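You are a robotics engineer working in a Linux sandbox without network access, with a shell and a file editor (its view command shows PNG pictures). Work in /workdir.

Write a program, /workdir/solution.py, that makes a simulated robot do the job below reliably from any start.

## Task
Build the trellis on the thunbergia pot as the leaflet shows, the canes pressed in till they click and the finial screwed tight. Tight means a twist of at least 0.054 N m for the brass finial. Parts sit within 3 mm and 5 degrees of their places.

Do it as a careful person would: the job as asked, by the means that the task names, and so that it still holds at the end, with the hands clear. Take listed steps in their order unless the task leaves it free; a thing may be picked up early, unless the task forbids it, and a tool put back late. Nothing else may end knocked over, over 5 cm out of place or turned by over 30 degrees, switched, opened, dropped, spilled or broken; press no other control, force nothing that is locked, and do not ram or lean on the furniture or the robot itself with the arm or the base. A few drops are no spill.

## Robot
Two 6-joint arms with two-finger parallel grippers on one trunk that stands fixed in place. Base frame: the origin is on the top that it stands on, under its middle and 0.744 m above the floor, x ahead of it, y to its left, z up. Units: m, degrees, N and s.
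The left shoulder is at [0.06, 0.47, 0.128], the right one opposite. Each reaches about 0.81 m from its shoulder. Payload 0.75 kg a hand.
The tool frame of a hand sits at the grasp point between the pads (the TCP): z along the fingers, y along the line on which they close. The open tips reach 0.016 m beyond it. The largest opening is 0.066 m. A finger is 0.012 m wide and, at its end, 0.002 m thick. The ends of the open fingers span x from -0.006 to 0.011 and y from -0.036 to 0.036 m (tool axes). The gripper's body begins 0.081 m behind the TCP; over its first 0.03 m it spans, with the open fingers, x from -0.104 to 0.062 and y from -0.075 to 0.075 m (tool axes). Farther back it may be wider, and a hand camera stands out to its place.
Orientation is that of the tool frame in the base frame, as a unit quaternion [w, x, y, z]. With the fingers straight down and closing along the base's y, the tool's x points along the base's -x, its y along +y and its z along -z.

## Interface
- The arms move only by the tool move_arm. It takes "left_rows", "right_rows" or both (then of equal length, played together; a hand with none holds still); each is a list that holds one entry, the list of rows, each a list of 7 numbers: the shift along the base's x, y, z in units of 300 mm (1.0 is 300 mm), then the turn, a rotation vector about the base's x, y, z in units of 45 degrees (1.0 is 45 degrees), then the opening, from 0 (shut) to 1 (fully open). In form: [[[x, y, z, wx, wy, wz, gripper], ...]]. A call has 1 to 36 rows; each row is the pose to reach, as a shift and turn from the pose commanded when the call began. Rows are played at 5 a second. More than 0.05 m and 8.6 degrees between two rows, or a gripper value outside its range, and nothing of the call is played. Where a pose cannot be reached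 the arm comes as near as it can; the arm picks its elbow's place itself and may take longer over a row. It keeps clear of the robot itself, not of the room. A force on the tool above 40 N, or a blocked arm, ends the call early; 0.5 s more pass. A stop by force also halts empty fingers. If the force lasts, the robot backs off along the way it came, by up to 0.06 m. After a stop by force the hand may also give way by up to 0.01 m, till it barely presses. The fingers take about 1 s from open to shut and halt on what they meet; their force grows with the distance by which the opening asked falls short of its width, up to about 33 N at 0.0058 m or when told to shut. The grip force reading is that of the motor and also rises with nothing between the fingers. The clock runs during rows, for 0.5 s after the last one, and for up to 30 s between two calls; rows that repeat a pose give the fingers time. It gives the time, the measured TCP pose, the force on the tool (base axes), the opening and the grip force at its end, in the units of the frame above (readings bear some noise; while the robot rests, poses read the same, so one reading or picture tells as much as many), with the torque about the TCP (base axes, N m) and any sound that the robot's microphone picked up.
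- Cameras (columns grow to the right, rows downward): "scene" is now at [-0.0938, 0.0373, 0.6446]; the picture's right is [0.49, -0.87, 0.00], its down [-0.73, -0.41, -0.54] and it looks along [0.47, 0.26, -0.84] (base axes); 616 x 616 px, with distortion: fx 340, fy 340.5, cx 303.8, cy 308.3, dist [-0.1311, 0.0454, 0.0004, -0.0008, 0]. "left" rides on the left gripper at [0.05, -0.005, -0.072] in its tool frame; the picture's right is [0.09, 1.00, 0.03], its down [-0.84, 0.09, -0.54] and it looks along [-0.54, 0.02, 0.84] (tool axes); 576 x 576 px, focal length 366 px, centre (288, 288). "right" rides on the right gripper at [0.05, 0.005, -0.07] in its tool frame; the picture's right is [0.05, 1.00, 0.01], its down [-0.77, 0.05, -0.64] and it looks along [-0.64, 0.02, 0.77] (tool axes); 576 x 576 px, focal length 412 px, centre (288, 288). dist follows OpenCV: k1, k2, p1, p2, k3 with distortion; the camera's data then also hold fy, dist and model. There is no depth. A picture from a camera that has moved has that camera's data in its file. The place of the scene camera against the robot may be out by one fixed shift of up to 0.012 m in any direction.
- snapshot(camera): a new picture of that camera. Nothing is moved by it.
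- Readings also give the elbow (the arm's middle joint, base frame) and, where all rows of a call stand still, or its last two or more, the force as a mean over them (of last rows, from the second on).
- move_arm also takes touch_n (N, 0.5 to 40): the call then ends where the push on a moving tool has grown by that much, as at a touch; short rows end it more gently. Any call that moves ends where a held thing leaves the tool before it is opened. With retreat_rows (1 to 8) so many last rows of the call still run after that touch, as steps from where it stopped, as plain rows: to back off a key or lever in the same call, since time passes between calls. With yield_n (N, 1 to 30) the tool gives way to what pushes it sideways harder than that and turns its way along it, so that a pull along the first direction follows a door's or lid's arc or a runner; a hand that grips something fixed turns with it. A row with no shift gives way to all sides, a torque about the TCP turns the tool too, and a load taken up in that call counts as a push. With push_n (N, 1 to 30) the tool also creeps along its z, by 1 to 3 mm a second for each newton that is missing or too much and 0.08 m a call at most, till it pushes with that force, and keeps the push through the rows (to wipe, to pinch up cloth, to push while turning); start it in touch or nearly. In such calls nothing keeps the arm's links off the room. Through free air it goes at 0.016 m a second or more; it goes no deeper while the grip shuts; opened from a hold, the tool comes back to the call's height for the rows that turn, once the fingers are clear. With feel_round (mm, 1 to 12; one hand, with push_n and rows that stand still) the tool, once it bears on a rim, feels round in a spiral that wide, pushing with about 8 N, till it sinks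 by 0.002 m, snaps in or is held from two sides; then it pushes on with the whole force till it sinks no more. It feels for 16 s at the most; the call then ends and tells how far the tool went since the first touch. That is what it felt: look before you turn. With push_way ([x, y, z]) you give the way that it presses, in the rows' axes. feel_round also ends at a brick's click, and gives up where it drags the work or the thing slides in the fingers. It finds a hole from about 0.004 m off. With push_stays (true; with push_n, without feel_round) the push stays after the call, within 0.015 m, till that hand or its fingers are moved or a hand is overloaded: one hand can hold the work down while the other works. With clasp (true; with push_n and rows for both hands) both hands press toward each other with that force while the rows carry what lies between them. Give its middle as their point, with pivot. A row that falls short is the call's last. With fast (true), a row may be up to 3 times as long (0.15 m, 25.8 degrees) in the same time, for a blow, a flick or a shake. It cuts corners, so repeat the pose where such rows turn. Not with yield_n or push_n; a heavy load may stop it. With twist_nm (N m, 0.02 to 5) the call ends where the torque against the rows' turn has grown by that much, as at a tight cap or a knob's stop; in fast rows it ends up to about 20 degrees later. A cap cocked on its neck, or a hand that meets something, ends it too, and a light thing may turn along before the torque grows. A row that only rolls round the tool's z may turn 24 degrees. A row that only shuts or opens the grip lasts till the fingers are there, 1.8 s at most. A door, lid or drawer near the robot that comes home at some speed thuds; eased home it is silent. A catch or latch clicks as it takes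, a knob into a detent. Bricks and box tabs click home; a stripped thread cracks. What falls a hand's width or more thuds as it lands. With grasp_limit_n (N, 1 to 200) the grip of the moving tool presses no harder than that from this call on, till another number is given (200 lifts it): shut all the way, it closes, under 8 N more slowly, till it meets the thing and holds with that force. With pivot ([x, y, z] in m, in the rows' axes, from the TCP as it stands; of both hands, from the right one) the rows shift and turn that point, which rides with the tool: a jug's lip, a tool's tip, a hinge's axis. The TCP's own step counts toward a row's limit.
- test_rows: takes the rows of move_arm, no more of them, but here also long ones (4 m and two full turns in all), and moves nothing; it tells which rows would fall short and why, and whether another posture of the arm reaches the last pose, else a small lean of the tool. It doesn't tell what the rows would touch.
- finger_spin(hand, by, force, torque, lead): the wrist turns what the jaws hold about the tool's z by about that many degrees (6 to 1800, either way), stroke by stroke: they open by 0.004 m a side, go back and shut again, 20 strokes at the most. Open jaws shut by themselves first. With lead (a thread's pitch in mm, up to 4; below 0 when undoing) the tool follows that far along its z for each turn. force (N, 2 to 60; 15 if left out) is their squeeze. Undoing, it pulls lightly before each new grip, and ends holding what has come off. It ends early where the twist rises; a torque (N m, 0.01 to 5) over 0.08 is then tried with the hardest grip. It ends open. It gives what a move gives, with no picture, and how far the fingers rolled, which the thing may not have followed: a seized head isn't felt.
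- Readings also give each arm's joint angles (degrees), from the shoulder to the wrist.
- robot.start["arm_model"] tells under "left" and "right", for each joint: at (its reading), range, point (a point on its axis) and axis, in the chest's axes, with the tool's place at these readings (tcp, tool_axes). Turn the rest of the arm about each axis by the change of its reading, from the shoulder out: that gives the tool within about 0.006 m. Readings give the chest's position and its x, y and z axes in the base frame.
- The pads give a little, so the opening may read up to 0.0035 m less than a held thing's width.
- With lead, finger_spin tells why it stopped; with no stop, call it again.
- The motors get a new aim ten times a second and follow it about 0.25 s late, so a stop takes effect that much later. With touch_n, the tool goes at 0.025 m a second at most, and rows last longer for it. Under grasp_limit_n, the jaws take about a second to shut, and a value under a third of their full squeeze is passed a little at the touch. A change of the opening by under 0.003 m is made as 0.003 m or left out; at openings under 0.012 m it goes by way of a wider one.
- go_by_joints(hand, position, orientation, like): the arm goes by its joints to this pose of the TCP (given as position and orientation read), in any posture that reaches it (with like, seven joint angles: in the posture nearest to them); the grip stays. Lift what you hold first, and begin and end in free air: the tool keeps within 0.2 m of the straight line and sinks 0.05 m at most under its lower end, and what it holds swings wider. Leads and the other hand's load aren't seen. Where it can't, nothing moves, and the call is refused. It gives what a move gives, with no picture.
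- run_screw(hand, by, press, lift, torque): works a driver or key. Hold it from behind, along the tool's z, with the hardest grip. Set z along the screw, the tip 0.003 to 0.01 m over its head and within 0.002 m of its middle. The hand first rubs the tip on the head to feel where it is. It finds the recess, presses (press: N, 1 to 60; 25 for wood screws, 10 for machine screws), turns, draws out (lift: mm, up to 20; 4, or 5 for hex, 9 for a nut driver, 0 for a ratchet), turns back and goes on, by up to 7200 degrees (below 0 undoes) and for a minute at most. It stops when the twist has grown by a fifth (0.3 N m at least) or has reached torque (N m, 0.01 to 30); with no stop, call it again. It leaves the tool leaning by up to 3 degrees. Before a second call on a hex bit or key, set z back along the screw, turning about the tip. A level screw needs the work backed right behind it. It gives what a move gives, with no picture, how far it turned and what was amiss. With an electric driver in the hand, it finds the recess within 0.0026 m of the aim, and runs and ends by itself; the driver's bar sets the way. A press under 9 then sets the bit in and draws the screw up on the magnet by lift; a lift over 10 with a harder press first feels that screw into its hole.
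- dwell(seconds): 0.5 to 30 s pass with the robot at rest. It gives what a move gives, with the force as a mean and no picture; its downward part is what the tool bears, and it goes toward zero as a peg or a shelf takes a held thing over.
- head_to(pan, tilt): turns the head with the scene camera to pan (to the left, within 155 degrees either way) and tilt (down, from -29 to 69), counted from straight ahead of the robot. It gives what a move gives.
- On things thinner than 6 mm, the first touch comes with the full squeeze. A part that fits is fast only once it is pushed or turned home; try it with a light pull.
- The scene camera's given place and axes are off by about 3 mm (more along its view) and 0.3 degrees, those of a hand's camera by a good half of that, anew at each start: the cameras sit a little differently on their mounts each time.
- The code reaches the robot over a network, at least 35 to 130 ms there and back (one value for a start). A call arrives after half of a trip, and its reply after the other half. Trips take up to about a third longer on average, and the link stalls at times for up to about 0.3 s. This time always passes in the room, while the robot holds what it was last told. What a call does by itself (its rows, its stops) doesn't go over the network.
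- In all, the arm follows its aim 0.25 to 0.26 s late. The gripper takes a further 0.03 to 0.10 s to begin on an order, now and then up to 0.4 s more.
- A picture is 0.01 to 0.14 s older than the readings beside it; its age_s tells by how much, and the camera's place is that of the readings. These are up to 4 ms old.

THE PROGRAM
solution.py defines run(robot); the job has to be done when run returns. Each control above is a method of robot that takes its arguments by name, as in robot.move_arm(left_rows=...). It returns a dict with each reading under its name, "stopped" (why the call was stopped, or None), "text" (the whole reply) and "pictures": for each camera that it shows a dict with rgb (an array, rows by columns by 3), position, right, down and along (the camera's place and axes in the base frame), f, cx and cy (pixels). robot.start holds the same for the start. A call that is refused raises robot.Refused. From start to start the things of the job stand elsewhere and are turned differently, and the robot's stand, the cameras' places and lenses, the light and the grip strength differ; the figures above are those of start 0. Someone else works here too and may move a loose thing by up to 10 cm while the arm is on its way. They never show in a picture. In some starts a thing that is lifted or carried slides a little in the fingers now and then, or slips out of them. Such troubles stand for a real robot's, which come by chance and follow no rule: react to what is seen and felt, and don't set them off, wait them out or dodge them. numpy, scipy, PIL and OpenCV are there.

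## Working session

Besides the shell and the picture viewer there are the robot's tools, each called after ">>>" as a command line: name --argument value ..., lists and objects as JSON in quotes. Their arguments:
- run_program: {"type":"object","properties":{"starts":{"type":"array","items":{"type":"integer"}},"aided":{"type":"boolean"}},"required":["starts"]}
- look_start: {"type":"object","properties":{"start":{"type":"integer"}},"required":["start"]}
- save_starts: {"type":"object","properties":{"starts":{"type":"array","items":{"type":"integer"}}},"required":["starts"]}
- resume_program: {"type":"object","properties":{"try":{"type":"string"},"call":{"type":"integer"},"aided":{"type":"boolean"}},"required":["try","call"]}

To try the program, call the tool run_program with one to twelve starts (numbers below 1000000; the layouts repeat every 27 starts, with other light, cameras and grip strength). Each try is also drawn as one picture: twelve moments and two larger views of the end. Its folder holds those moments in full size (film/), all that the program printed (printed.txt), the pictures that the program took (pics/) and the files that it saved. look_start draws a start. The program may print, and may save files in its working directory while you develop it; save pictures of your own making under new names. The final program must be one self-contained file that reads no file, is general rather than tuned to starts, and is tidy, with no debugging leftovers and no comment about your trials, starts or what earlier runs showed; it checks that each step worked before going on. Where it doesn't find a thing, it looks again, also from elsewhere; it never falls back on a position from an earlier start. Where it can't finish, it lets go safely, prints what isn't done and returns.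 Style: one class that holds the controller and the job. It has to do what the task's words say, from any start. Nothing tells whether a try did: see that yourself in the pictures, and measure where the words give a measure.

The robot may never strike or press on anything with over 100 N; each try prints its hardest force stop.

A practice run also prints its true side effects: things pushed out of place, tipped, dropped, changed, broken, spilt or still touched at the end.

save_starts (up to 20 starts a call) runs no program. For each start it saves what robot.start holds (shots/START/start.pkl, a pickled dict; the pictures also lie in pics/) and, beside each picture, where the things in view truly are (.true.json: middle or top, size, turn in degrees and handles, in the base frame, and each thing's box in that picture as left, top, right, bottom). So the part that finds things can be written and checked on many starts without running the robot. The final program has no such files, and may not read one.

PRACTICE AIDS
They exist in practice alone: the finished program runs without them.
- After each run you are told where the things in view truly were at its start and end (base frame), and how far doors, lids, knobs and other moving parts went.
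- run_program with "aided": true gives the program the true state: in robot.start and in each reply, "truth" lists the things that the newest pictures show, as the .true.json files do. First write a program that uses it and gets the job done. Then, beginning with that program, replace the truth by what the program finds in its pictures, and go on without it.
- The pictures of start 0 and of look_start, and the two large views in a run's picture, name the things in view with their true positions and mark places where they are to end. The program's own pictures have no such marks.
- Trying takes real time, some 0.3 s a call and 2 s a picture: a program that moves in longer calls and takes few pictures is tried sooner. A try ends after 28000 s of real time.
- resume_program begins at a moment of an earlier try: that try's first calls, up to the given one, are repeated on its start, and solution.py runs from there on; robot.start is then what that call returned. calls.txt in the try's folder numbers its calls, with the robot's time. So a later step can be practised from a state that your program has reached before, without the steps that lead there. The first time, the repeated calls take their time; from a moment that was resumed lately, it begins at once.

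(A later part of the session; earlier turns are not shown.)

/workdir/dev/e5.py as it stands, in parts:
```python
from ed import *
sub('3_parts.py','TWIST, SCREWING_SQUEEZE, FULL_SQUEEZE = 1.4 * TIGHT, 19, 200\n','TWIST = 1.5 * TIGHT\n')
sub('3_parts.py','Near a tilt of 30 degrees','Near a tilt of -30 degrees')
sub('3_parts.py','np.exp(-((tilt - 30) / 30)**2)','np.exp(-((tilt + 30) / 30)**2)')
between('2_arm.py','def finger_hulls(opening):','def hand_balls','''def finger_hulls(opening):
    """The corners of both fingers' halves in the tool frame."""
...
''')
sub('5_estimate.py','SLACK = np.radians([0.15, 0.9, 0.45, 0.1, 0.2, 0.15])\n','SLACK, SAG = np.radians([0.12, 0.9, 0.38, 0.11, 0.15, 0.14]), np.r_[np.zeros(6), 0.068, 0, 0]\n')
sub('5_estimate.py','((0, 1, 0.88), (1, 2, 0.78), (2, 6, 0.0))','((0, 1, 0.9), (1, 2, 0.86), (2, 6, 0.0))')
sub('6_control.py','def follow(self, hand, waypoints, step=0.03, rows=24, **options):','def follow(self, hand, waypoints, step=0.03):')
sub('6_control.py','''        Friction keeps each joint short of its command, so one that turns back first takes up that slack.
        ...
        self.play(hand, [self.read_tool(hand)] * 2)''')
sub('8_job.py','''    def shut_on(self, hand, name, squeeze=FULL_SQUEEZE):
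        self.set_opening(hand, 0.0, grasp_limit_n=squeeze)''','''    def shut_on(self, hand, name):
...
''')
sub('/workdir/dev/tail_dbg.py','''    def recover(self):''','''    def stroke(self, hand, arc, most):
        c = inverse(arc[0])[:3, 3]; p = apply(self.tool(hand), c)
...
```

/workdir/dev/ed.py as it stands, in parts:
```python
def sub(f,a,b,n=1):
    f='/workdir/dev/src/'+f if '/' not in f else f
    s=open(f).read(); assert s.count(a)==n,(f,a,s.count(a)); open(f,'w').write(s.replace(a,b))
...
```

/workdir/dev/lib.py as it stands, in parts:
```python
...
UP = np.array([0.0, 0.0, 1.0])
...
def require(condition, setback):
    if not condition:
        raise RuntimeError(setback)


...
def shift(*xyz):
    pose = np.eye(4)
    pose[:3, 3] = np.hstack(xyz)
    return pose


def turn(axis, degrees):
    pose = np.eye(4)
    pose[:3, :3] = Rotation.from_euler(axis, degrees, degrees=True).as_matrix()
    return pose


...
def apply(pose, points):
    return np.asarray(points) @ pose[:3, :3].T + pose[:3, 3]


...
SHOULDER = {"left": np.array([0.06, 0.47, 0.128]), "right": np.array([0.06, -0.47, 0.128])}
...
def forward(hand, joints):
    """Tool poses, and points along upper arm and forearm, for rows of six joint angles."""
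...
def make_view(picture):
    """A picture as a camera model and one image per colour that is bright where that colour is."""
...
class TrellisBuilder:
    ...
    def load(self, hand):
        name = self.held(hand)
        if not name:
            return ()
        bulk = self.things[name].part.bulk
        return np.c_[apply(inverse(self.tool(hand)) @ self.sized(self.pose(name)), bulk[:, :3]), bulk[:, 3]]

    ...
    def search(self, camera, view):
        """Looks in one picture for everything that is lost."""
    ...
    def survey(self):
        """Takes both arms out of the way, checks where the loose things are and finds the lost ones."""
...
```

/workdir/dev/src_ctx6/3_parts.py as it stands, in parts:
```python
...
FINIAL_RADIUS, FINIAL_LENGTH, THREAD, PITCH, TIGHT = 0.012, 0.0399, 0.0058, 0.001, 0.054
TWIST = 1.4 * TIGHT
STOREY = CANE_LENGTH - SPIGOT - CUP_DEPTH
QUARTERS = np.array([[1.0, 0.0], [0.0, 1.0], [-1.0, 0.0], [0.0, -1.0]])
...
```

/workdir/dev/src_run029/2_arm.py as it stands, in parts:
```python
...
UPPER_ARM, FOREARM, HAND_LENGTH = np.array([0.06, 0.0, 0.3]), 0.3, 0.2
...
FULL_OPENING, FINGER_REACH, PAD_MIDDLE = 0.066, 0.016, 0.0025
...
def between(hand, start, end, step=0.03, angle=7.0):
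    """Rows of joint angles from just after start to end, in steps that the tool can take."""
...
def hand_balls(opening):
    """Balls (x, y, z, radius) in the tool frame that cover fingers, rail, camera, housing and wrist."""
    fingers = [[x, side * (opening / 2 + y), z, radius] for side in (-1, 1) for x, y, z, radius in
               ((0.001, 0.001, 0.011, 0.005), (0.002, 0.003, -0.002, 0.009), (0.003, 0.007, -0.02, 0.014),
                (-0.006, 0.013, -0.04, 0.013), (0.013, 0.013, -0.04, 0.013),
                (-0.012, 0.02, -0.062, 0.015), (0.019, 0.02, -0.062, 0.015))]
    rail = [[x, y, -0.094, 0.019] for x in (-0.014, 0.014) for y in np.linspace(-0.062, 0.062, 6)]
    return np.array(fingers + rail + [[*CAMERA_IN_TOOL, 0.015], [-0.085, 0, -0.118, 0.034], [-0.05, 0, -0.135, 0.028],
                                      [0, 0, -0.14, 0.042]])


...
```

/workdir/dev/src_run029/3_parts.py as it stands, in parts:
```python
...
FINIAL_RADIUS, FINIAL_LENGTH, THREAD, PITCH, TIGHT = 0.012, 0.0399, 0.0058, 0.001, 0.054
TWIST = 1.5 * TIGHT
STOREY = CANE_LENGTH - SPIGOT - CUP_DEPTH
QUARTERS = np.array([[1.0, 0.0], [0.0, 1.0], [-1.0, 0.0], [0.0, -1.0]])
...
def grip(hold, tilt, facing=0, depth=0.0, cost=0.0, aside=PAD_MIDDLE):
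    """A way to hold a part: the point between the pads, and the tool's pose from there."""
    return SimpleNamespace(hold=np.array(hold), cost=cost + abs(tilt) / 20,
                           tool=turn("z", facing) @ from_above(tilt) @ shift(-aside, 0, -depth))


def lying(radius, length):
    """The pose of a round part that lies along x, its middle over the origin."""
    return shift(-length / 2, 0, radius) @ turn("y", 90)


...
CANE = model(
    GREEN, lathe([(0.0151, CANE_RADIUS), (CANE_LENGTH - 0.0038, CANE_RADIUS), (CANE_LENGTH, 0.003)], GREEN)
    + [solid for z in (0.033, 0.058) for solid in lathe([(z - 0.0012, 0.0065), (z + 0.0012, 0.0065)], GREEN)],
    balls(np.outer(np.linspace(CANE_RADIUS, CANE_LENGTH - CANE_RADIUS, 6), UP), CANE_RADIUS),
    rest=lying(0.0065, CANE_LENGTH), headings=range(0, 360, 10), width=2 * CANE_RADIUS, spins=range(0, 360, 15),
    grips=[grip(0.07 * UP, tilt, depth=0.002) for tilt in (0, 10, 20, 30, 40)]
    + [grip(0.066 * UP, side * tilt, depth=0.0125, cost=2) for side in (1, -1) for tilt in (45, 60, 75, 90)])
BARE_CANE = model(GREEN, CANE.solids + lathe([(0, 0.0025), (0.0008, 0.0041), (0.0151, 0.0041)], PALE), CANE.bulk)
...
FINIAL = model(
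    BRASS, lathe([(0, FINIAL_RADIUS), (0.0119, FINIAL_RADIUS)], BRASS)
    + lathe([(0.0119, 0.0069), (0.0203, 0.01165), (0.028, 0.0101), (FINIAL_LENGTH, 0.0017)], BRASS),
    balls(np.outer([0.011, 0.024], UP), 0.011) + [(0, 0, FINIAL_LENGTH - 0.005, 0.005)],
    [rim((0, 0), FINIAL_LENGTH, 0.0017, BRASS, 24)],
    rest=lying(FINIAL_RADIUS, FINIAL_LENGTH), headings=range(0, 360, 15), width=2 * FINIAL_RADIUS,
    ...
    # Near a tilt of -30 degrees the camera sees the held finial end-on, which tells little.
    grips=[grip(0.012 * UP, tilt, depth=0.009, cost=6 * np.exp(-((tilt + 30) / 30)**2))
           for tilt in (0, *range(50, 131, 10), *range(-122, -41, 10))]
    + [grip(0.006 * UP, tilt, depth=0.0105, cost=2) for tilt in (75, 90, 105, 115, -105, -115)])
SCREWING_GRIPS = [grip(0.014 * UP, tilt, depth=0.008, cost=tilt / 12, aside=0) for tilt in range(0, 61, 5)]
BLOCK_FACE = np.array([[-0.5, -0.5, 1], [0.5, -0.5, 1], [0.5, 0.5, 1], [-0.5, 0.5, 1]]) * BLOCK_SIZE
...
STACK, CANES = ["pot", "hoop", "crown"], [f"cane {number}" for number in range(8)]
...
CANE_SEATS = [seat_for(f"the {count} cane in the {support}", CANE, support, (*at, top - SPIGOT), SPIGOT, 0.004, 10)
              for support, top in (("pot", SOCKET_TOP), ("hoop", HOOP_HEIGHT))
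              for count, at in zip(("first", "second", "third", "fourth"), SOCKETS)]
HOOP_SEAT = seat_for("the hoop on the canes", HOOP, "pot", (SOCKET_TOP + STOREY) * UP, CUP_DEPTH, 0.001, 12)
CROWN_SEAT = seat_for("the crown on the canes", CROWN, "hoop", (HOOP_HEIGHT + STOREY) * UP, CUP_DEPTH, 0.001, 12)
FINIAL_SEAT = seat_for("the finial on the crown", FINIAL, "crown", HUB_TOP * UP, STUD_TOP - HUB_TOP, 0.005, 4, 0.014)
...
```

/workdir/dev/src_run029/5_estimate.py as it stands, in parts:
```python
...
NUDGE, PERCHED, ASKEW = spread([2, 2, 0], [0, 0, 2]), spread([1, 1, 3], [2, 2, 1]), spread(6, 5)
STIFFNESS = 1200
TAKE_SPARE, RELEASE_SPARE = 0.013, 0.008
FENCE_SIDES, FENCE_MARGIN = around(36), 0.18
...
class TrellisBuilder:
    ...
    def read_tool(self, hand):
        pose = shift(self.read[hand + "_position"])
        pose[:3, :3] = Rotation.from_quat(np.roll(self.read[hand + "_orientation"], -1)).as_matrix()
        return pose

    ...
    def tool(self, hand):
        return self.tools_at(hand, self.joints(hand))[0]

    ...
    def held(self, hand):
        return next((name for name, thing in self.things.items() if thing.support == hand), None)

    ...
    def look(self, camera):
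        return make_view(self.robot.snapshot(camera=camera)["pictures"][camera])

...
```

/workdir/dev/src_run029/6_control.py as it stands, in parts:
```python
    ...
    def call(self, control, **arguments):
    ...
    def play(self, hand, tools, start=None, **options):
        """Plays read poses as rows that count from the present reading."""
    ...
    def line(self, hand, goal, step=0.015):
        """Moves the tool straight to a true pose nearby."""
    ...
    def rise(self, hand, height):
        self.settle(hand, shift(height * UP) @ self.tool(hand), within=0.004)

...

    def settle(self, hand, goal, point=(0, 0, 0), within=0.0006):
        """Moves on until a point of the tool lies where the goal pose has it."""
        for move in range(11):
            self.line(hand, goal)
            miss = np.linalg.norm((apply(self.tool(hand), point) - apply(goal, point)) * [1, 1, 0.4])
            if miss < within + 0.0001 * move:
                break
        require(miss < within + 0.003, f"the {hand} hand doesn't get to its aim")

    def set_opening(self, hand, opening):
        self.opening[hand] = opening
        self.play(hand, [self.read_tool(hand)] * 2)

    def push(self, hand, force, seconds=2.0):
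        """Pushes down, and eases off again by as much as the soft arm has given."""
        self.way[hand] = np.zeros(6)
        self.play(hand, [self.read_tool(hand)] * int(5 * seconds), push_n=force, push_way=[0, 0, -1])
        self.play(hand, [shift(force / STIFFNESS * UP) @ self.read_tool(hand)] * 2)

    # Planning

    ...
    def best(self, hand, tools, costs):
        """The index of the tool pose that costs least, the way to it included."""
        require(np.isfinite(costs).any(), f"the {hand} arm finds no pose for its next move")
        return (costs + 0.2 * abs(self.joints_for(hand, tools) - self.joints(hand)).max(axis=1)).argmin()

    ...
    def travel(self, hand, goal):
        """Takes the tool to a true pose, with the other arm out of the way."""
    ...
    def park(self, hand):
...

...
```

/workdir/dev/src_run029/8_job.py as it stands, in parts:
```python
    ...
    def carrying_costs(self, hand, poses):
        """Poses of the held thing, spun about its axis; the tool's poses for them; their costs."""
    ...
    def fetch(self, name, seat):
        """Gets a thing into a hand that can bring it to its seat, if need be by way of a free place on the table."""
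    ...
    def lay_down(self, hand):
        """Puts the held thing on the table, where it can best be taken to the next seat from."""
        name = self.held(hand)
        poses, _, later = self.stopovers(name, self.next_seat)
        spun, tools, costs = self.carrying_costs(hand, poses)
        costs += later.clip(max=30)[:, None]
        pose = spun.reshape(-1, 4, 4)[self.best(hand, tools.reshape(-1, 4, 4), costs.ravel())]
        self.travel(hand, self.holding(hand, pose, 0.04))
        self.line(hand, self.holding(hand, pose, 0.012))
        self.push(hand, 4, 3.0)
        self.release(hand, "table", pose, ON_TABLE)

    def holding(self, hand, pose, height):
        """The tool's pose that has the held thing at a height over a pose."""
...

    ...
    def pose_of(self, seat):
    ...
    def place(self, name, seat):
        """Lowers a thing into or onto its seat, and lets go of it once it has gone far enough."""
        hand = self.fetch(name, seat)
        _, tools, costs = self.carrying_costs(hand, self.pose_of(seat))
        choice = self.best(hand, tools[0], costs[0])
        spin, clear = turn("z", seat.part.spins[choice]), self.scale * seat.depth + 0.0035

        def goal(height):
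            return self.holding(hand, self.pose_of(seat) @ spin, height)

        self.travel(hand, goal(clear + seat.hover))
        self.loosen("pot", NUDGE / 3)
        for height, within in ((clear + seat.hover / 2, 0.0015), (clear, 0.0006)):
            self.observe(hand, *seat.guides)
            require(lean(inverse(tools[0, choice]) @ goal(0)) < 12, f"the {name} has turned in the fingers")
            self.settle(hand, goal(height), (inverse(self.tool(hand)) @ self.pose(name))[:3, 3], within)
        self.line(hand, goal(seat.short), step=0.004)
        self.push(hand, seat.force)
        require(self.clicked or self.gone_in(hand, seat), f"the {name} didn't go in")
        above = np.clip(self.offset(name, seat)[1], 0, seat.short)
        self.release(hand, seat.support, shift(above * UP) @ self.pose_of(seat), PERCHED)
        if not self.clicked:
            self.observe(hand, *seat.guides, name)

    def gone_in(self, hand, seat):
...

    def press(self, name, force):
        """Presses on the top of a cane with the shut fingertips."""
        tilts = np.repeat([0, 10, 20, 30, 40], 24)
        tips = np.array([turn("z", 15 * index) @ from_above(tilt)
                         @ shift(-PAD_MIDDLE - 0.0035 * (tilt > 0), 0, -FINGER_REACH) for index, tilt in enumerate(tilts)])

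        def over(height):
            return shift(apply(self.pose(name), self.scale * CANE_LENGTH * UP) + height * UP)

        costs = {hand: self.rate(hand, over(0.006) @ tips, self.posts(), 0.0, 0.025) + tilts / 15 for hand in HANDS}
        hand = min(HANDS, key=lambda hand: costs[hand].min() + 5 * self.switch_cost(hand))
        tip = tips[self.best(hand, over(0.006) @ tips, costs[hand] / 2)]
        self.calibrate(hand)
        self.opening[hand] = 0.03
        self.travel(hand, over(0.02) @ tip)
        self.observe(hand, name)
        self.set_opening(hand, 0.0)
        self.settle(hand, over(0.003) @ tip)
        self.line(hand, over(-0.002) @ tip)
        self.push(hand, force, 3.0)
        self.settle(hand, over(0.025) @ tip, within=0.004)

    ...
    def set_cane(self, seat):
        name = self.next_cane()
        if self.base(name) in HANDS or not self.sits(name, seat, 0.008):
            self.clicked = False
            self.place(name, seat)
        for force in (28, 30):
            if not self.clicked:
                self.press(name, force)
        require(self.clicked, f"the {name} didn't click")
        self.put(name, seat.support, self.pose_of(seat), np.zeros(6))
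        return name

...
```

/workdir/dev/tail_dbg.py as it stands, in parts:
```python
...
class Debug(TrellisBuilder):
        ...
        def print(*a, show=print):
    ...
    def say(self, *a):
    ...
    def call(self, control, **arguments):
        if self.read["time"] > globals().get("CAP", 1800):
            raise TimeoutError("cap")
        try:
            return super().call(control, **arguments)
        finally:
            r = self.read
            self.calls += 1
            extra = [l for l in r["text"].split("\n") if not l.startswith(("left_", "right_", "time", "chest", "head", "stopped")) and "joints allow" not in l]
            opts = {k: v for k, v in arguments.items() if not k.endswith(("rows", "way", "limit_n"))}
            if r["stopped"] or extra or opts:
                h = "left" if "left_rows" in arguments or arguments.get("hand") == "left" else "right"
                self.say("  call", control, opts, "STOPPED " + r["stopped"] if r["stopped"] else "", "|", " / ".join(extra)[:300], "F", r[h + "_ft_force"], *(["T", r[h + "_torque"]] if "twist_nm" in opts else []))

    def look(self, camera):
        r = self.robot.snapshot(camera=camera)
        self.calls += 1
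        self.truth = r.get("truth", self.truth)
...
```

```bash
cd /workdir/dev && python3 tr.py 29_6 320-333 343-351 360-368 376-386 | sed 's/(the readings.*measured one//' | cut -c1-170; python3 tr.py 29_10 72-86 | sed 's/(the readings.*measured one//' | cut -c1-170
```

```text
321 v076 L finial 0.96 n 112 s 3 [-1.4 -0.1 0.4 0 -0.1 -0] | e [-3.4 -0.2 -4.2] lean 90.0/90
331 {} STOPPED stopped in row 2 (L hand): the force on the tool passed its limit at 40 N  | stops so far: 1, the hardest at 40 N F [-0.7, 0.1, 2.0]
331 settle [2 -0.2 0.7] [1.6 -1.9 0.7] [1.3 -2.4 0.8] [1.4 -2.1 0.7] [1.3 -2.2 0.6] [1.3 -2.1 0.6] [1.3 -2 0.6] [1.1 -1.7 0.7] [1.1 -1.6 0.6]
331 Setback with the finial on the crown: the L arm was stopped: stopped in row 2 (L hand): the force on the tool passed its limit at 40 N 
331 RECOVER
332 {} | stops so far: 1, the hardest at 40 N F [0.9, 0.6, 0.2]
332 opening 43.1 -> 42.9 0.1
333 {} | stops so far: 1, the hardest at 40 N F [-0.2, -0.2, -3.4]
333 settle [-0.4 0.1 -0.2]
--
343 v079 L finial 0.81/0.87 n 81 s 1 [1.8 -0.2 -0.8 -1.1 -0.4 -0.1] | e [-3.9 -0.1 -4.6] lean 90.0/90
344 {} | stops so far: 1, the hardest at 40 N F [2.4, -3.4, -1.6]
344 settle [0.6 -0.2 0.3]
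345 {} | stops so far: 1, the hardest at 40 N F [10.2, 4.5, 25.1]
346 v080 L finial 0.93 n 109 s 5 [-0.7 0 0.8 0.7 0 0.1] | e [-3 -0.5 -4.4] lean 90.0/90
347 {} | stops so far: 1, the hardest at 40 N F [5.6, 9.6, 21.6]
348 {} | stops so far: 1, the hardest at 40 N F [7.5, 3.9, 26.5]
349 {} | stops so far: 1, the hardest at 40 N F [10.1, 6.0, 31.1]
350 {} STOPPED stopped in row 3 (L hand): the force on the tool passed its limit at 41 N  | stops so far: 2, the hardest at 41 N F [4.0, 0.3, 8.7]
350 settle [1 -0.7 1.3] [1 -0.7 1.2] [1 -0.7 1.2]
350 Setback with the finial on the crown: the L arm was stopped: stopped in row 3 (L hand): the force on the tool passed its limit at 41 N 
350 RECOVER
351 {} | stops so far: 2, the hardest at 41 N F [0.1, 0.0, -0.1]
351 opening 41.6 -> 41.7 0.1
--
360 {} | stops so far: 2, the hardest at 41 N F [-0.1, -0.1, 2.7]
361 v083 L finial 0.93 n 104 s 2 [0.5 -0.3 -0.9 -1.9 -0.2 -0] | e [-3.8 -0.3 -4.8] lean 89.9/90
362 {} | stops so far: 2, the hardest at 41 N F [-0.2, -0.1, 1.5]
362 settle [0.1 -1.3 0.3]
363 {} | stops so far: 2, the hardest at 41 N F [3.5, 3.9, 15.3]
364 v084 L finial 0.95 n 141 s 2 [0 -0.4 0.3 -0.2 -0.2 -0] | e [-3.8 -0.4 -4.8] lean 89.8/90
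365 {} | stops so far: 2, the hardest at 41 N F [2.1, 9.2, 23.4]
366 {} | stops so far: 2, the hardest at 41 N F [3.0, 16.9, 35.2]
367 {} STOPPED stopped in row 2 (L hand): the force on the tool passed its limit at 49 N  | stops so far: 3, the hardest at 49 N F [1.5, 0.2, 10.7]
367 settle [0 1.2 1.6] [0 1.2 1.5]
367 Setback with the finial on the crown: the L arm was stopped: stopped in row 2 (L hand): the force on the tool passed its limit at 49 N 
367 RECOVER
368 {} | stops so far: 3, the hardest at 49 N F [2.9, 9.0, 12.7]
368 opening 42.8 -> 40.5 0.0
--
376 {} | stops so far: 3, the hardest at 49 N F [-0.8, -0.7, 1.6]
377 v087 L finial 0.77/0.70/0.79 n 62 s 1 [0 -0.3 -1.1 -1.6 0.1 0] | e [-2.9 -0.3 -4.9] lean 89.9/90
378 {} | stops so far: 3, the hardest at 49 N F [-0.2, -0.5, 0.7]
378 settle [-1.3 -0.1 0.9]
379 {} | stops so far: 3, the hardest at 49 N F [0.3, 1.3, 9.6]
380 v088 L finial 0.96 n 115 s 1 [-0.3 -0.1 -0.1 0.1 0.1 0] | e [-3 -0.3 -4.8] lean 89.9/90
381 {} | stops so far: 3, the hardest at 49 N F [4.7, 4.5, 21.5]
382 {} | stops so far: 3, the hardest at 49 N F [7.7, 3.5, 27.3]
383 {} | stops so far: 3, the hardest at 49 N F [12.0, 1.3, 26.9]
384 {} | stops so far: 3, the hardest at 49 N F [9.3, 3.1, 19.5]
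385 {} | stops so far: 3, the hardest at 49 N F [17.1, 2.0, 20.3]
385 settle [1.5 0.1 0.2] [1.4 0 0.2] [1.4 0 0.2] [1.3 0.1 0.2] [1.3 0.1 0.2]
386 {} | stops so far: 3, the hardest at 49 N F [7.9, 1.9, 17.8]
386 opening 0.0 -> 20.7 24.8
--
72 v018 L pot 0.88/0.88 n 75 s 4 [-0.9 0.6 -0.1 0.1 0.1 0.6] | e [6.3 0.7 -1.1] lean 0.1/0
72 v018 L cane 7 0.89/0.93 n 42 s 2 [-0.8 -0.2 -0.1 -0.2 0.7 0.1] | e [6 1.5 0.9] lean 0.6/0
73 opening 19.6 -> 19.5 0.3
74 settle [-0.3 -0.3 2.6]
75 v019 L pot 0.85/0.86 n 97 s 5 [-0.8 1.1 -0.2 0.2 0.1 0.4] | e [6.1 0.8 -1.3] lean 0.1/0
75 v019 L cane 7 0.89/0.89 n 78 s 0 [-0.3 0.2 0.1 -0.3 0.1 0.1] | e [5.8 1.5 2.4] lean 0.3/0
75 travel L [191 384 194] tilt 0 q [33 -39 130 1 91 -41]
77 v020 L cane 7 0.92 n 83 s 0 [0 0.1 0.4 0 0 -0] | e [5.7 1.6 2.8] lean 0.3/0
78 opening 0.0 -> 0.0 20.2
80 settle [1.4 -0.9 -1.2] [0 -0.4 -0.5]
82 {'push_n': 28} STOPPED stopped in row 4 (L hand): the force on the tool passed its limit at 40 N  | heard: snap / stops so far: 1, the hardest at 40 N F [-3.3, 1.5, 4.
82 Setback with the second cane in the pot: the L arm was stopped: stopped in row 4 (L hand): the force on the tool passed its limit at 40 N 
82 RECOVER
83 {} | stops so far: 1, the hardest at 40 N F [-0.1, -1.0, 0.6]
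83 opening 8.3 -> 8.1 0.1
84 {} | stops so far: 1, the hardest at 40 N F [-1.2, 0.9, -2.6]
84 settle [-1.5 -2.3 -1.6]
85 {} | stops so far: 1, the hardest at 40 N F [4.4, -0.5, 1.4]
86 {} | stops so far: 1, the hardest at 40 N F [1.1, 0.7, 2.0]
--
```

```bash
cd /workdir/dev && cat > t51.py <<'EOF'
import sys,pickle
from lib import *
rows=[]
for st in (0,4,5,6,8,9,10,12):
  M=pickle.load(open(f'/workdir/runs/029_start{st}/moves.pkl','rb')); n=0
  for i in range(1,len(M)-3):
    h,q0,w0,sl,W,q1,w1,se=M[i]
    if not w0.any() and M[i-1][0]==h and M[i-1][6].any() and not M[i-1][7]:
        n+=1
        if n>8 or n%2 or st==10 and n==4: continue
        p=lambda q: forward(h,q)[0][0,:3,3]*1e3
        rose=(p(q0)-p(M[i-1][5]))[2]; j=i; cmd=0
        while M[j][7]: cmd+=(p(M[j][4][-1])-p(M[j][5]))[2]; j+=1
        r=np.hypot(*(p(q0)/1e3-SHOULDER[h])[:2]); rows.append((r,st,rose,cmd,23.3-rose-3+cmd))
for r in sorted(rows)[::2]: print('r %.2f st %d rose %.0f later %.0f windup %.0f'%r, 'k*r2 %.0f'%(28/r[4]*1e3*r[0]**2))
EOF
python3 t51.py; grep -h "push_n': 28" ../runs/029*/trace.txt | sed 's/.*F //' | awk '{print $3}' | tr -d ']' | sort -n | tr '\n' ' '; grep -c "push_n': 30" ../runs/02[89]*/trace.txt | grep -v ':0'; grep -h "snap" ../runs/02[89]*/trace.txt | sed 's/.*move_arm //; s/}.*//' | sort | uniq -c
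```

```text
r 0.17 st 10 rose 12 later -1 windup 7 k*r2 112
r 0.24 st 0 rose -5 later -2 windup 23 k*r2 69
r 0.25 st 10 rose 1 later 1 windup 21 k*r2 86
r 0.29 st 0 rose 1 later 0 windup 20 k*r2 117
r 0.30 st 4 rose 4 later 2 windup 18 k*r2 143
r 0.36 st 6 rose -1 later 5 windup 26 k*r2 138
r 0.37 st 4 rose -4 later 4 windup 29 k*r2 132
r 0.37 st 4 rose -6 later 5 windup 32 k*r2 122
r 0.41 st 9 rose -2 later 4 windup 27 k*r2 173
r 0.43 st 6 rose 1 later 4 windup 23 k*r2 226
r 0.44 st 9 rose -4 later 6 windup 30 k*r2 181
r 0.45 st 6 rose -3 later 9 windup 32 k*r2 174
r 0.49 st 5 rose -3 later 4 windup 28 k*r2 241
r 0.53 st 9 rose -1 later 24 windup 46 k*r2 169
r 0.55 st 12 rose -1 later 27 windup 48 k*r2 174
r 0.57 st 9 rose -2 later 32 windup 54 k*r2 168
4.1 28.9 29.1 29.4 29.7 29.7 29.8 29.8 29.9 30.0 30.1 30.2 30.3 30.5 30.6 30.6 30.6 30.6 30.7 30.7 30.8 30.8 30.9 31.0 31.0 31.0 31.0 31.0 31.0 31.0 31.1 31.2 31.3 31.4 31.4 31.4 31.5 31.7 31.7 31.9 32.0 32.5 33.7      36 {'push_n': 10
     76 {'push_n': 28
```

```bash
cd /workdir/dev
cat > e6.py <<'EOF'
from ed import *
sub('3_parts.py','TWIST = 1.5 * TIGHT\n','TWIST = 1.4 * TIGHT\n')
sub('5_estimate.py','STIFFNESS = 1200\n','STIFFNESS, TOUCH = 220, 8\n')
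between('6_control.py','    def settle(','    def set_opening(','''    def settle(self, hand, goal, point=(0, 0, 0), within=0.0006):
        """Moves on until a point of the tool lies where the goal pose has it, or the tool comes to bear."""
        for move in range(11):
            self.line(hand, goal)
            off = apply(self.tool(hand), point) - apply(goal, point)
            miss, bearing = np.linalg.norm(off * [1, 1, 0.4]), self.read[hand + "_ft_force"][2]
            if bearing > TOUCH and off[2] > -0.001:
                self.ease_off(hand, bearing / 4)
                break
            if miss < within + 0.0001 * move:
                break
        require(miss < within + 0.003, f"the {hand} hand doesn't get to its aim")

''')
between('6_control.py','    def push(','    # Planning','''    def push(self, hand, *forces):
        """Pushes down with one force after the other, till something clicks."""
        for force in forces:
            self.play(hand, [self.read_tool(hand)] * 12, push_n=force, push_way=[0, 0, -1])
            if self.clicked:
                break
        self.ease_off(hand, force)

    def ease_off(self, hand, force):
        """Takes the command back by as much as the soft arm gives under this force."""
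        reach = np.linalg.norm(self.read_tool(hand)[:2, 3] - SHOULDER[hand][:2])
        self.way[hand] = np.zeros(6)
        self.play(hand, [shift(force * (reach**2 + HAND_LENGTH**2) / STIFFNESS * UP) @ self.read_tool(hand)] * 2)

''')
sub('8_job.py','self.push(hand, 4, 3.0)','self.push(hand, 4)')
sub('8_job.py','self.line(hand, self.holding(hand, pose, 0.012))','self.settle(hand, self.holding(hand, pose, 0.008), within=0.003)')
sub('8_job.py','''    def press(self, name, force):
        """Presses on the top of a cane with the shut fingertips."""''','''    def press(self, name):
        """Presses on the top of a cane with the shut fingertips, harder and harder."""''')
sub('8_job.py','self.push(hand, force, 3.0)','self.push(hand, 16, 24, 30)')
sub('8_job.py','''        for force in (28, 30):
            if not self.clicked:
                self.press(name, force)
''','''        if not self.clicked:
            self.press(name)
''')
sub('2_arm.py','((0.001, 0.001, 0.011, 0.005), (0.002, 0.003, -0.002, 0.009), (0.003, 0.007, -0.02, 0.014),\n','((-0.004, 0.001, 0.0135, 0.003), (0.004, 0.001, 0.0135, 0.003),\n                (0.002, 0.003, -0.002, 0.009), (0.003, 0.007, -0.02, 0.014),\n')
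sub('3_parts.py','''def lying(radius, length):''','''def cross_grip(height, tilt, bite, cost):
    """A grip across a round part that lies on the table, the fingers' lower corners by bite under its axis."""
    slant = np.radians(abs(tilt) - 90)
    corner = abs(np.sin(slant)) * 0.0065 - np.sign(tilt) * np.sin(slant) * PAD_MIDDLE
    return grip(height * UP, tilt, depth=FINGER_REACH - (bite - corner) / np.cos(slant), cost=cost)


def lying(radius, length):''')
sub('3_parts.py','[grip(0.066 * UP, side * tilt, depth=0.0125, cost=2) for side in (1, -1) for tilt in (45, 60, 75, 90)]','[cross_grip(0.066, tilt, 0.004, 2) for tilt in (60, 75, 90, -60, -75, -90)]')
between('3_parts.py','    grips=[grip(0.012 * UP, tilt, depth=0.009','SCREWING_GRIPS','''    grips=[cross_grip(0.011, tilt, 0.0075, 6 * np.exp(-((tilt + 30) / 30)**2))
           for tilt in (*range(50, 131, 10), *range(-122, -41, 10))]
    + [cross_grip(0.006, tilt, 0.006, 2) for tilt in (75, 90, 105, 115, -105, -115)]
    + [grip(0.012 * UP, 0, depth=0.009, cost=2)])
''')
sub('/workdir/dev/tail_dbg.py','and "joints allow" not in l]','and "joints allow" not in l and not l.startswith("stops so")]')
sub('/workdir/dev/tail_dbg.py','''            raise TimeoutError("cap")
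''','''            raise TimeoutError("cap")
        key = next((k for k in arguments if k.endswith("_rows")), None)
        if key and getattr(self, "drop_in", None) is not None:
            rows = arguments[key][0]
            if self.drop_in < len(rows):
                k, self.drop_in = self.drop_in, None
                wide = (self.read[key[:-4] + "opening"] + 0.012) / FULL_OPENING
                rows = rows[:k] + [r[:6] + [wide] for r in rows[k:k + 3]]
                self.read = self.robot.move_arm(**{key: [rows + rows[-1:] * 2]})
                self.calls += 1
                self.say("INJECTED DROP", self.held(key[:-5]), np.round(np.array(self.read[key[:-4] + "position"]) * 1e3))
                arguments = {key: [[[0] * 7] * 4]}
            else:
                self.drop_in -= len(rows)
''')
EOF
python3 e6.py; cat > exp15.py <<'EOF'


def experiment(b):
    rng = np.random.default_rng(int(1e6 * b.read["left_position"][0]))
    b.search("scene", make_view(b.robot.start["pictures"]["scene"]))
    b.survey()
    for k, name in enumerate(["finial"] + list(rng.permutation(CANES)) + ["crown", "hoop"]):
        place = {"finial": HOOP_SEAT.place + CROWN_SEAT.place + FINIAL_SEAT.place, "crown": HOOP_SEAT.place + CROWN_SEAT.place, "hoop": HOOP_SEAT.place}.get(name)
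        if place is None:
            place = CANE_SEATS[k - 1].place + (k > 4) * HOOP_SEAT.place
        seat = SimpleNamespace(support="pot", place=place)
        try:
            hand = b.fetch(name, seat)
            _, tools, costs = b.carrying_costs(hand, b.pose_of(seat))
            b.drop_in = int(rng.integers(2, 21))
            b.travel(hand, shift(0.04 * UP) @ tools[0, b.best(hand, tools[0], costs[0])])
            b.drop_in = 0
            b.set_opening(hand, 0.0)
        except RuntimeError as e:
            b.say(e)
        b.drop_in = None
        try:
            b.rise(b.working, 0.04)
        except RuntimeError as e:
            b.say(e)
        b.park(b.working)
        b.call("dwell", seconds=8)
        b.look("scene")
        b.say("DROPPED", name, b.n)
EOF
./build.sh tail_dbg.py exp15.py; python3 - <<'EOF'
import sys; sys.path.insert(0,'/workdir/dev')
from lib import *
for part,r in ((FINIAL,.012),(CANE,.0065)):
    print([ (round(float(np.degrees(np.arctan2(g.tool[0,2],-g.tool[2,2])))), round(1e3*max(min(apply(part.rest@turn('z',s)@shift(g.hold)@g.tool,[[-.0065,0,.016],[.0065,0,.016],[0,0,-.05]])[:,2]) for s in (0,180)),1)) for g in part.grips])
EOF
```

```text
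[(50, np.float64(4.5)), (60, np.float64(4.5)), (70, np.float64(4.5)), (80, np.float64(4.5)), (90, np.float64(4.5)), (100, np.float64(4.5)), (110, np.float64(4.5)), (120, np.float64(4.5)), (130, np.float64(4.5)), (-122, np.float64(4.5)), (-112, np.float64(4.5)), (-102, np.float64(4.5)), (-92, np.float64(4.5)), (-82, np.float64(4.5)), (-72, np.float64(4.5)), (-62, np.float64(4.5)), (-52, np.float64(4.5)), (-42, np.float64(4.5)), (75, np.float64(6.0)), (90, np.float64(6.0)), (105, np.float64(6.0)), (115, np.float64(6.0)), (-105, np.float64(6.0)), (-115, np.float64(6.0)), (0, np.float64(8.0))]
[(0, np.float64(2.5)), (10, np.float64(-0.1)), (20, np.float64(-6.7)), (30, np.float64(-8.3)), (40, np.float64(-9.4)), (60, np.float64(2.5)), (75, np.float64(2.5)), (90, np.float64(2.5)), (-60, np.float64(2.5)), (-75, np.float64(2.5)), (-90, np.float64(2.5))]
```

>>> run_program --starts '[1,5,11,14,17,22]' --aided true

```text
start 1: the program ran to its end; ended at 529 s after 212 calls; force stops 0; side effects: none; picture: runs/030_start1/film.png
truly, at the start (base frame, m): thunbergia pot middle [0.241, 0.204, 0.082], turned -136.0 degrees; trellis hoop middle [0.335, 0.441, 0.007], turned 116.0 degrees; trellis crown middle [0.529, 0.362, 0.023], turned 59.0 degrees; trellis cane middle [0.039, 0.209, 0.039], turned -44.0 degrees; trellis cane middle [0.077, 0.165, 0.039], turned -36.0 degrees; trellis cane middle [0.114, 0.121, 0.039], turned -1.0 degrees; trellis cane middle [0.152, 0.077, 0.039], turned -37.0 degrees; trellis cane middle [-0.005, 0.172, 0.039], turned -107.0 degrees; trellis cane middle [0.033, 0.127, 0.039], turned -179.0 degrees; trellis cane middle [0.07, 0.083, 0.039], turned 35.0 degrees; trellis cane middle [0.108, 0.039, 0.039], turned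 -18.0 degrees; brass finial middle [0.143, -0.068, 0.003], turned -106.0 degrees
truly, at the end (base frame, m):

start 5: the program ran to its end; ended at 468 s after 193 calls; force stops 0; side effects: none; picture: runs/030_start5/film.png
truly, at the start (base frame, m): thunbergia pot middle [0.273, 0.061, 0.083], turned -82.0 degrees; trellis hoop middle [0.208, 0.344, 0.006], turned -87.0 degrees; trellis crown middle [0.393, 0.347, 0.023], turned 55.0 degrees; trellis cane middle [0.122, -0.15, 0.04], turned 166.0 degrees; trellis cane middle [0.181, -0.142, 0.04], turned -25.0 degrees; trellis cane middle [0.24, -0.134, 0.04], turned 40.0 degrees; trellis cane middle [0.298, -0.126, 0.04], turned 89.0 degrees; trellis cane middle [0.13, -0.208, 0.04], turned -155.0 degrees; trellis cane middle [0.189, -0.2, 0.04], turned -50.0 degrees; trellis cane middle [0.247, -0.192, 0.04], turned -35.0 degrees; trellis cane middle [0.306, -0.185, 0.04], turned 122.0 degrees; brass finial middle [0.39, -0.187, 0.003], turned 180.0 degrees; cane block middle [0.214, -0.167, 0.002], turned -82.0 degrees; leaflet middle [0.615, 0.365, 0.114], turned -92.0 degrees
truly, at the end (base frame, m): thunbergia pot middle [0.273, 0.061, 0.083], turned -82.0 degrees; trellis hoop middle [0.158, 0.296, 0.006], turned -85.0 degrees; trellis crown middle [0.315, 0.41, 0.019], turned -125.0 degrees; trellis cane middle [0.098, 0.004, -0.003], turned -71.0 degrees; trellis cane middle [0.075, -0.051, -0.003], turned 49.0 degrees; trellis cane middle [0.285, -0.036, -0.003], turned -91.0 degrees; trellis cane middle [0.284, -0.093, -0.003], turned -98.0 degrees; trellis cane middle [0.1, 0.196, -0.003], turned -55.0 degrees; trellis cane middle [0.189, -0.2, 0.04], turned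 -89.0 degrees; trellis cane middle [0.181, -0.17, 0.018], turned -58.0 degrees; trellis cane middle [0.36, -0.182, 0.007], turned -146.0 degrees; brass finial middle [0.416, -0.187, 0.003], turned -92.0 degrees; cane block middle [0.214, -0.168, 0.002], turned -82.0 degrees

start 11: the program ran to its end; ended at 224 s after 72 calls; force stops 0; side effects: none; picture: runs/030_start11/film.png
truly, at the start (base frame, m): thunbergia pot middle [0.257, 0.209, 0.083], turned 31.0 degrees; trellis hoop middle [0.3, 0.449, 0.01], turned -46.0 degrees; trellis crown middle [0.55, 0.256, 0.026], turned 117.0 degrees; trellis cane middle [0.138, 0.09, 0.042], turned 67.0 degrees; trellis cane middle [0.175, 0.047, 0.042], turned -116.0 degrees; trellis cane middle [0.213, 0.005, 0.042], turned -25.0 degrees; trellis cane middle [0.25, -0.037, 0.042], turned 29.0 degrees; trellis cane middle [0.096, 0.052, 0.042], turned 157.0 degrees; trellis cane middle [0.133, 0.01, 0.042], turned 139.0 degrees; trellis cane middle [0.17, -0.032, 0.042], turned 21.0 degrees; trellis cane middle [0.208, -0.074, 0.042], turned -67.0 degrees; brass finial middle [-0.108, 0.081, 0.006], turned -130.0 degrees
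truly, at the end (base frame, m): thunbergia pot middle [0.31, 0.172, 0.083], turned 31.0 degrees; trellis hoop middle [0.3, 0.449, 0.01], turned -46.0 degrees; trellis crown middle [0.55, 0.256, 0.026], turned 117.0 degrees; trellis cane middle [0.138, 0.09, 0.042], turned 67.0 degrees; trellis cane middle [0.175, 0.047, 0.042], turned -116.0 degrees; trellis cane middle [0.213, 0.005, 0.042], turned -25.0 degrees; trellis cane middle [0.25, -0.037, 0.042], turned 29.0 degrees; trellis cane middle [0.096, 0.052, 0.042], turned 157.0 degrees; trellis cane middle [0.133, 0.01, 0.042], turned 139.0 degrees; trellis cane middle [0.17, -0.032, 0.042], turned 21.0 degrees; trellis cane middle [0.208, -0.074, 0.042], turned -67.0 degrees; brass finial middle [-0.108, 0.081, 0.006], turned -130.0 degrees

start 14: the program ran to its end; ended at 412 s after 155 calls; force stops 0; side effects: none; picture: runs/030_start14/film.png
truly, at the start (base frame, m): thunbergia pot middle [0.272, 0.108, 0.083], turned -124.0 degrees; trellis hoop middle [0.176, 0.322, 0.008], turned -151.0 degrees; trellis crown middle [0.411, 0.397, 0.024], turned 129.0 degrees; trellis cane middle [0.214, -0.176, 0.041], turned 85.0 degrees; trellis cane middle [0.27, -0.16, 0.041], turned -37.0 degrees; trellis cane middle [0.327, -0.145, 0.041], turned -102.0 degrees; trellis cane middle [0.383, -0.13, 0.041], turned 162.0 degrees; trellis cane middle [0.23, -0.232, 0.041], turned 72.0 degrees; trellis cane middle [0.286, -0.216, 0.041], turned 93.0 degrees; trellis cane middle [0.342, -0.201, 0.041], turned -40.0 degrees; trellis cane middle [0.398, -0.186, 0.041], turned 56.0 degrees; brass finial middle [0.121, -0.038, 0.004], turned 159.0 degrees; cane block middle [0.306,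 -0.181, 0.003], turned -75.0 degrees; leaflet middle [0.665, 0.347, 0.119], turned -81.0 degrees
truly, at the end (base frame, m): thunbergia pot middle [0.272, 0.108, 0.083], turned -124.0 degrees; trellis hoop middle [0.27, 0.103, 0.093], turned 147.0 degrees; trellis crown middle [0.351, 0.363, 0.024], turned 128.0 degrees; trellis cane middle [0.214, -0.176, 0.041], turned 85.0 degrees; trellis cane middle [0.27, -0.16, 0.041], turned -37.0 degrees; trellis cane middle [0.326, -0.145, 0.041], turned -102.0 degrees; trellis cane middle [0.353, 0.005, -0.002], turned -130.0 degrees; trellis cane middle [0.23, -0.232, 0.041], turned 72.0 degrees; trellis cane middle [0.505, -0.484, -0.002], turned 132.0 degrees; trellis cane middle [0.342, -0.201, 0.041], turned -40.0 degrees; trellis cane middle [0.341, -0.403, -0.002], turned -75.0 degrees; brass finial middle [0.342, -0.051, 0.012], turned 81.0 degrees; cane block middle [0.306, -0.181, 0.003], turned -75.0 degrees

start 17: the program ran to its end; ended at 497 s after 199 calls; force stops 0; side effects: none; picture: runs/030_start17/film.png
truly, at the start (base frame, m): thunbergia pot middle [0.254, 0.194, 0.087], turned 35.0 degrees; trellis hoop middle [0.326, 0.437, 0.012], turned 147.0 degrees; trellis crown middle [0.475, 0.281, 0.028], turned -59.0 degrees; trellis cane middle [0.099, 0.13, 0.045], turned -149.0 degrees; trellis cane middle [0.146, 0.095, 0.045], turned 151.0 degrees; trellis cane middle [0.192, 0.06, 0.045], turned 100.0 degrees; trellis cane middle [0.239, 0.026, 0.045], turned 101.0 degrees; trellis cane middle [0.065, 0.084, 0.045], turned -156.0 degrees; trellis cane middle [0.111, 0.049, 0.045], turned -148.0 degrees; trellis cane middle [0.158, 0.014, 0.045], turned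 58.0 degrees; trellis cane middle [0.204, -0.021, 0.045], turned 47.0 degrees; brass finial middle [0.122, -0.115, 0.008], turned -164.0 degrees
truly, at the end (base frame, m): thunbergia pot middle [0.254, 0.194, 0.087], turned 35.0 degrees; trellis hoop middle [0.269, 0.462, 0.012], turned 148.0 degrees; trellis crown middle [0.29, -0.003, 0.024], turned 88.0 degrees; trellis cane middle [0.427, 0.138, 0.002], turned -102.0 degrees; trellis cane middle [0.172, 0.013, 0.023], turned -165.0 degrees; trellis cane middle [0.342, -0.007, 0.002], turned 8.0 degrees; trellis cane middle [0.293, 0.181, 0.072], turned -174.0 degrees; trellis cane middle [0.219, 0.12, 0.002], turned -145.0 degrees; trellis cane middle [0.189, 0.206, 0.11], turned -161.0 degrees; trellis cane middle [0.249, 0.1, 0.011], turned 110.0 degrees; trellis cane middle [0.285, 0.047, 0.002], turned 144.0 degrees; brass finial middle [0.134, 0.07, 0.029], turned -52.0 degrees

start 22: the program ran to its end; ended at 488 s after 206 calls; force stops 0; side effects: none; picture: runs/030_start22/film.png
truly, at the start (base frame, m): thunbergia pot middle [0.378, 0.149, 0.087], turned -116.0 degrees; trellis hoop middle [0.488, 0.45, 0.01], turned -99.0 degrees; trellis crown middle [0.623, 0.258, 0.027], turned 126.0 degrees; trellis cane middle [0.055, 0.19, 0.044], turned -122.0 degrees; trellis cane middle [0.099, 0.151, 0.044], turned -64.0 degrees; trellis cane middle [0.143, 0.111, 0.044], turned 104.0 degrees; trellis cane middle [0.187, 0.071, 0.044], turned 107.0 degrees; trellis cane middle [0.015, 0.146, 0.044], turned 179.0 degrees; trellis cane middle [0.059, 0.107, 0.044], turned 111.0 degrees; trellis cane middle [0.103, 0.067, 0.044], turned -50.0 degrees; trellis cane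 middle [0.147, 0.027, 0.044], turned 12.0 degrees; brass finial middle [0.241, 0.108, 0.007], turned 65.0 degrees; cane block middle [0.101, 0.109, 0.005], turned -132.0 degrees
truly, at the end (base frame, m): thunbergia pot middle [0.378, 0.149, 0.087], turned -116.0 degrees; trellis hoop middle [0.487, 0.45, 0.01], turned -99.0 degrees; trellis crown middle [0.549, 0.319, 0.027], turned 110.0 degrees; trellis cane middle [0.232, 0.047, 0.001], turned -158.0 degrees; trellis cane middle [0.343, 0.072, 0.001], turned -143.0 degrees; trellis cane middle [0.169, 0.168, 0.001], turned 27.0 degrees; trellis cane middle [0.184, 0.221, 0.001], turned -15.0 degrees; trellis cane middle [0.282, 0.181, 0.001], turned -45.0 degrees; trellis cane middle [0.374, 0.084, 0.081], turned -6.0 degrees; trellis cane middle [0.171, 0.071, 0.022], turned -36.0 degrees; trellis cane middle [-0.009, 0.116, 0.001], turned -115.0 degrees; brass finial middle [0.332, 0.105, 0.078], turned -10.0 degrees
```

```bash
cd /workdir/dev && cat > last.py <<'EOF'
"""last.py RUN size starts.. : montage of the last picture of each"""
import sys,glob,cv2,numpy as np
ims=[]
for s in sys.argv[3:]:
    f=sorted(glob.glob('/workdir/runs/%03d_start%s/v*.jpg'%(int(sys.argv[1]),s)))[-1]; im=cv2.resize(cv2.imread(f),(int(sys.argv[2]),)*2,interpolation=cv2.INTER_CUBIC); cv2.putText(im,s,(5,25),0,.8,(0,255,255),2); ims.append(im)
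n=3 if len(ims)>4 else 2
ims+=[0*ims[0]]*(-len(ims)%n)
cv2.imwrite('m0.png',np.vstack([np.hstack(ims[i:i+n]) for i in range(0,len(ims),n)]))
EOF
python3 last.py 30 616 1 5 14 17 22 11; for s in 1 5 11 14 17 22; do echo == $s; grep -vE "^ *[0-9]+ +[0-9.]+   |DROPPED|joints|scale" ../runs/030_start$s/trace.txt | cut -c13- | sed 's/INJECTED DROP //; /slipped out/d' | uniq | tr -s ' ' | tr '\n' ';' | cut -c1-600; echo; done
```

```text
== 1
finial [227. 24. 528.];the right arm reaches no farther;cane 4 [244. 118. 239.];cane 7 [ 29. 118. 448.];cane 3 [ -8. 143. 527.];cane 5 [230. 125. 319.];cane 1 [256. 150. 251.];cane 2 [116. 115. 226.];cane 6 [143. 180. 212.];cane 0 [238. 136. 260.];crown [478. 294. 141.];hoop [242. 141. 276.];

== 5
cane 7 [ 154. -125. 192.];cane 5 [216. -43. 253.];cane 3 [217. 98. 251.];cane 0 [ 304. -144. 213.];cane 2 [ 220. -166. 232.];cane 6 [151. -60. 234.];cane 4 [182. 49. 238.];cane 1 [ 194. -167. 428.];crown [239. 124. 408.];the left arm reaches no farther;the hoop doesn't show where it was;

== 11
the pot doesn't show where it was;

== 14
finial [169. 18. 283.];cane 2 [ 327. -196. 251.];the right arm finds no pose for its next move;the cane 0 doesn't show in the right hand;cane 4 [430. -7. 256.];the cane 0 doesn't show in the right hand;the crown doesn't show where it was;hoop [205. 93. 203.];

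== 17
finial [155. 2. 451.];cane 7 [308. 165. 323.];cane 6 [143. 100. 420.];cane 5 [161. 165. 508.];cane 1 [232. 103. 167.];cane 4 [318. 182. 265.];cane 3 [220. 164. 272.];cane 2 [192. 206. 264.];cane 0 [241. 129. 265.];crown [254. 192. 349.];the hoop doesn't show where it was;

== 22
finial [325. 104. 225.];cane 0 [146. 169. 499.];cane 5 [148. 91. 359.];cane 1 [ 99. 73. 363.];cane 7 [283. 20. 289.];the left arm reaches no farther;cane 6 [266. 196. 404.];cane 3 [279. 157. 277.];cane 2 [314. 126. 272.];cane 4 [270. 194. 445.];crown [511. 315. 206.];the left hand doesn't get to its aim;
```

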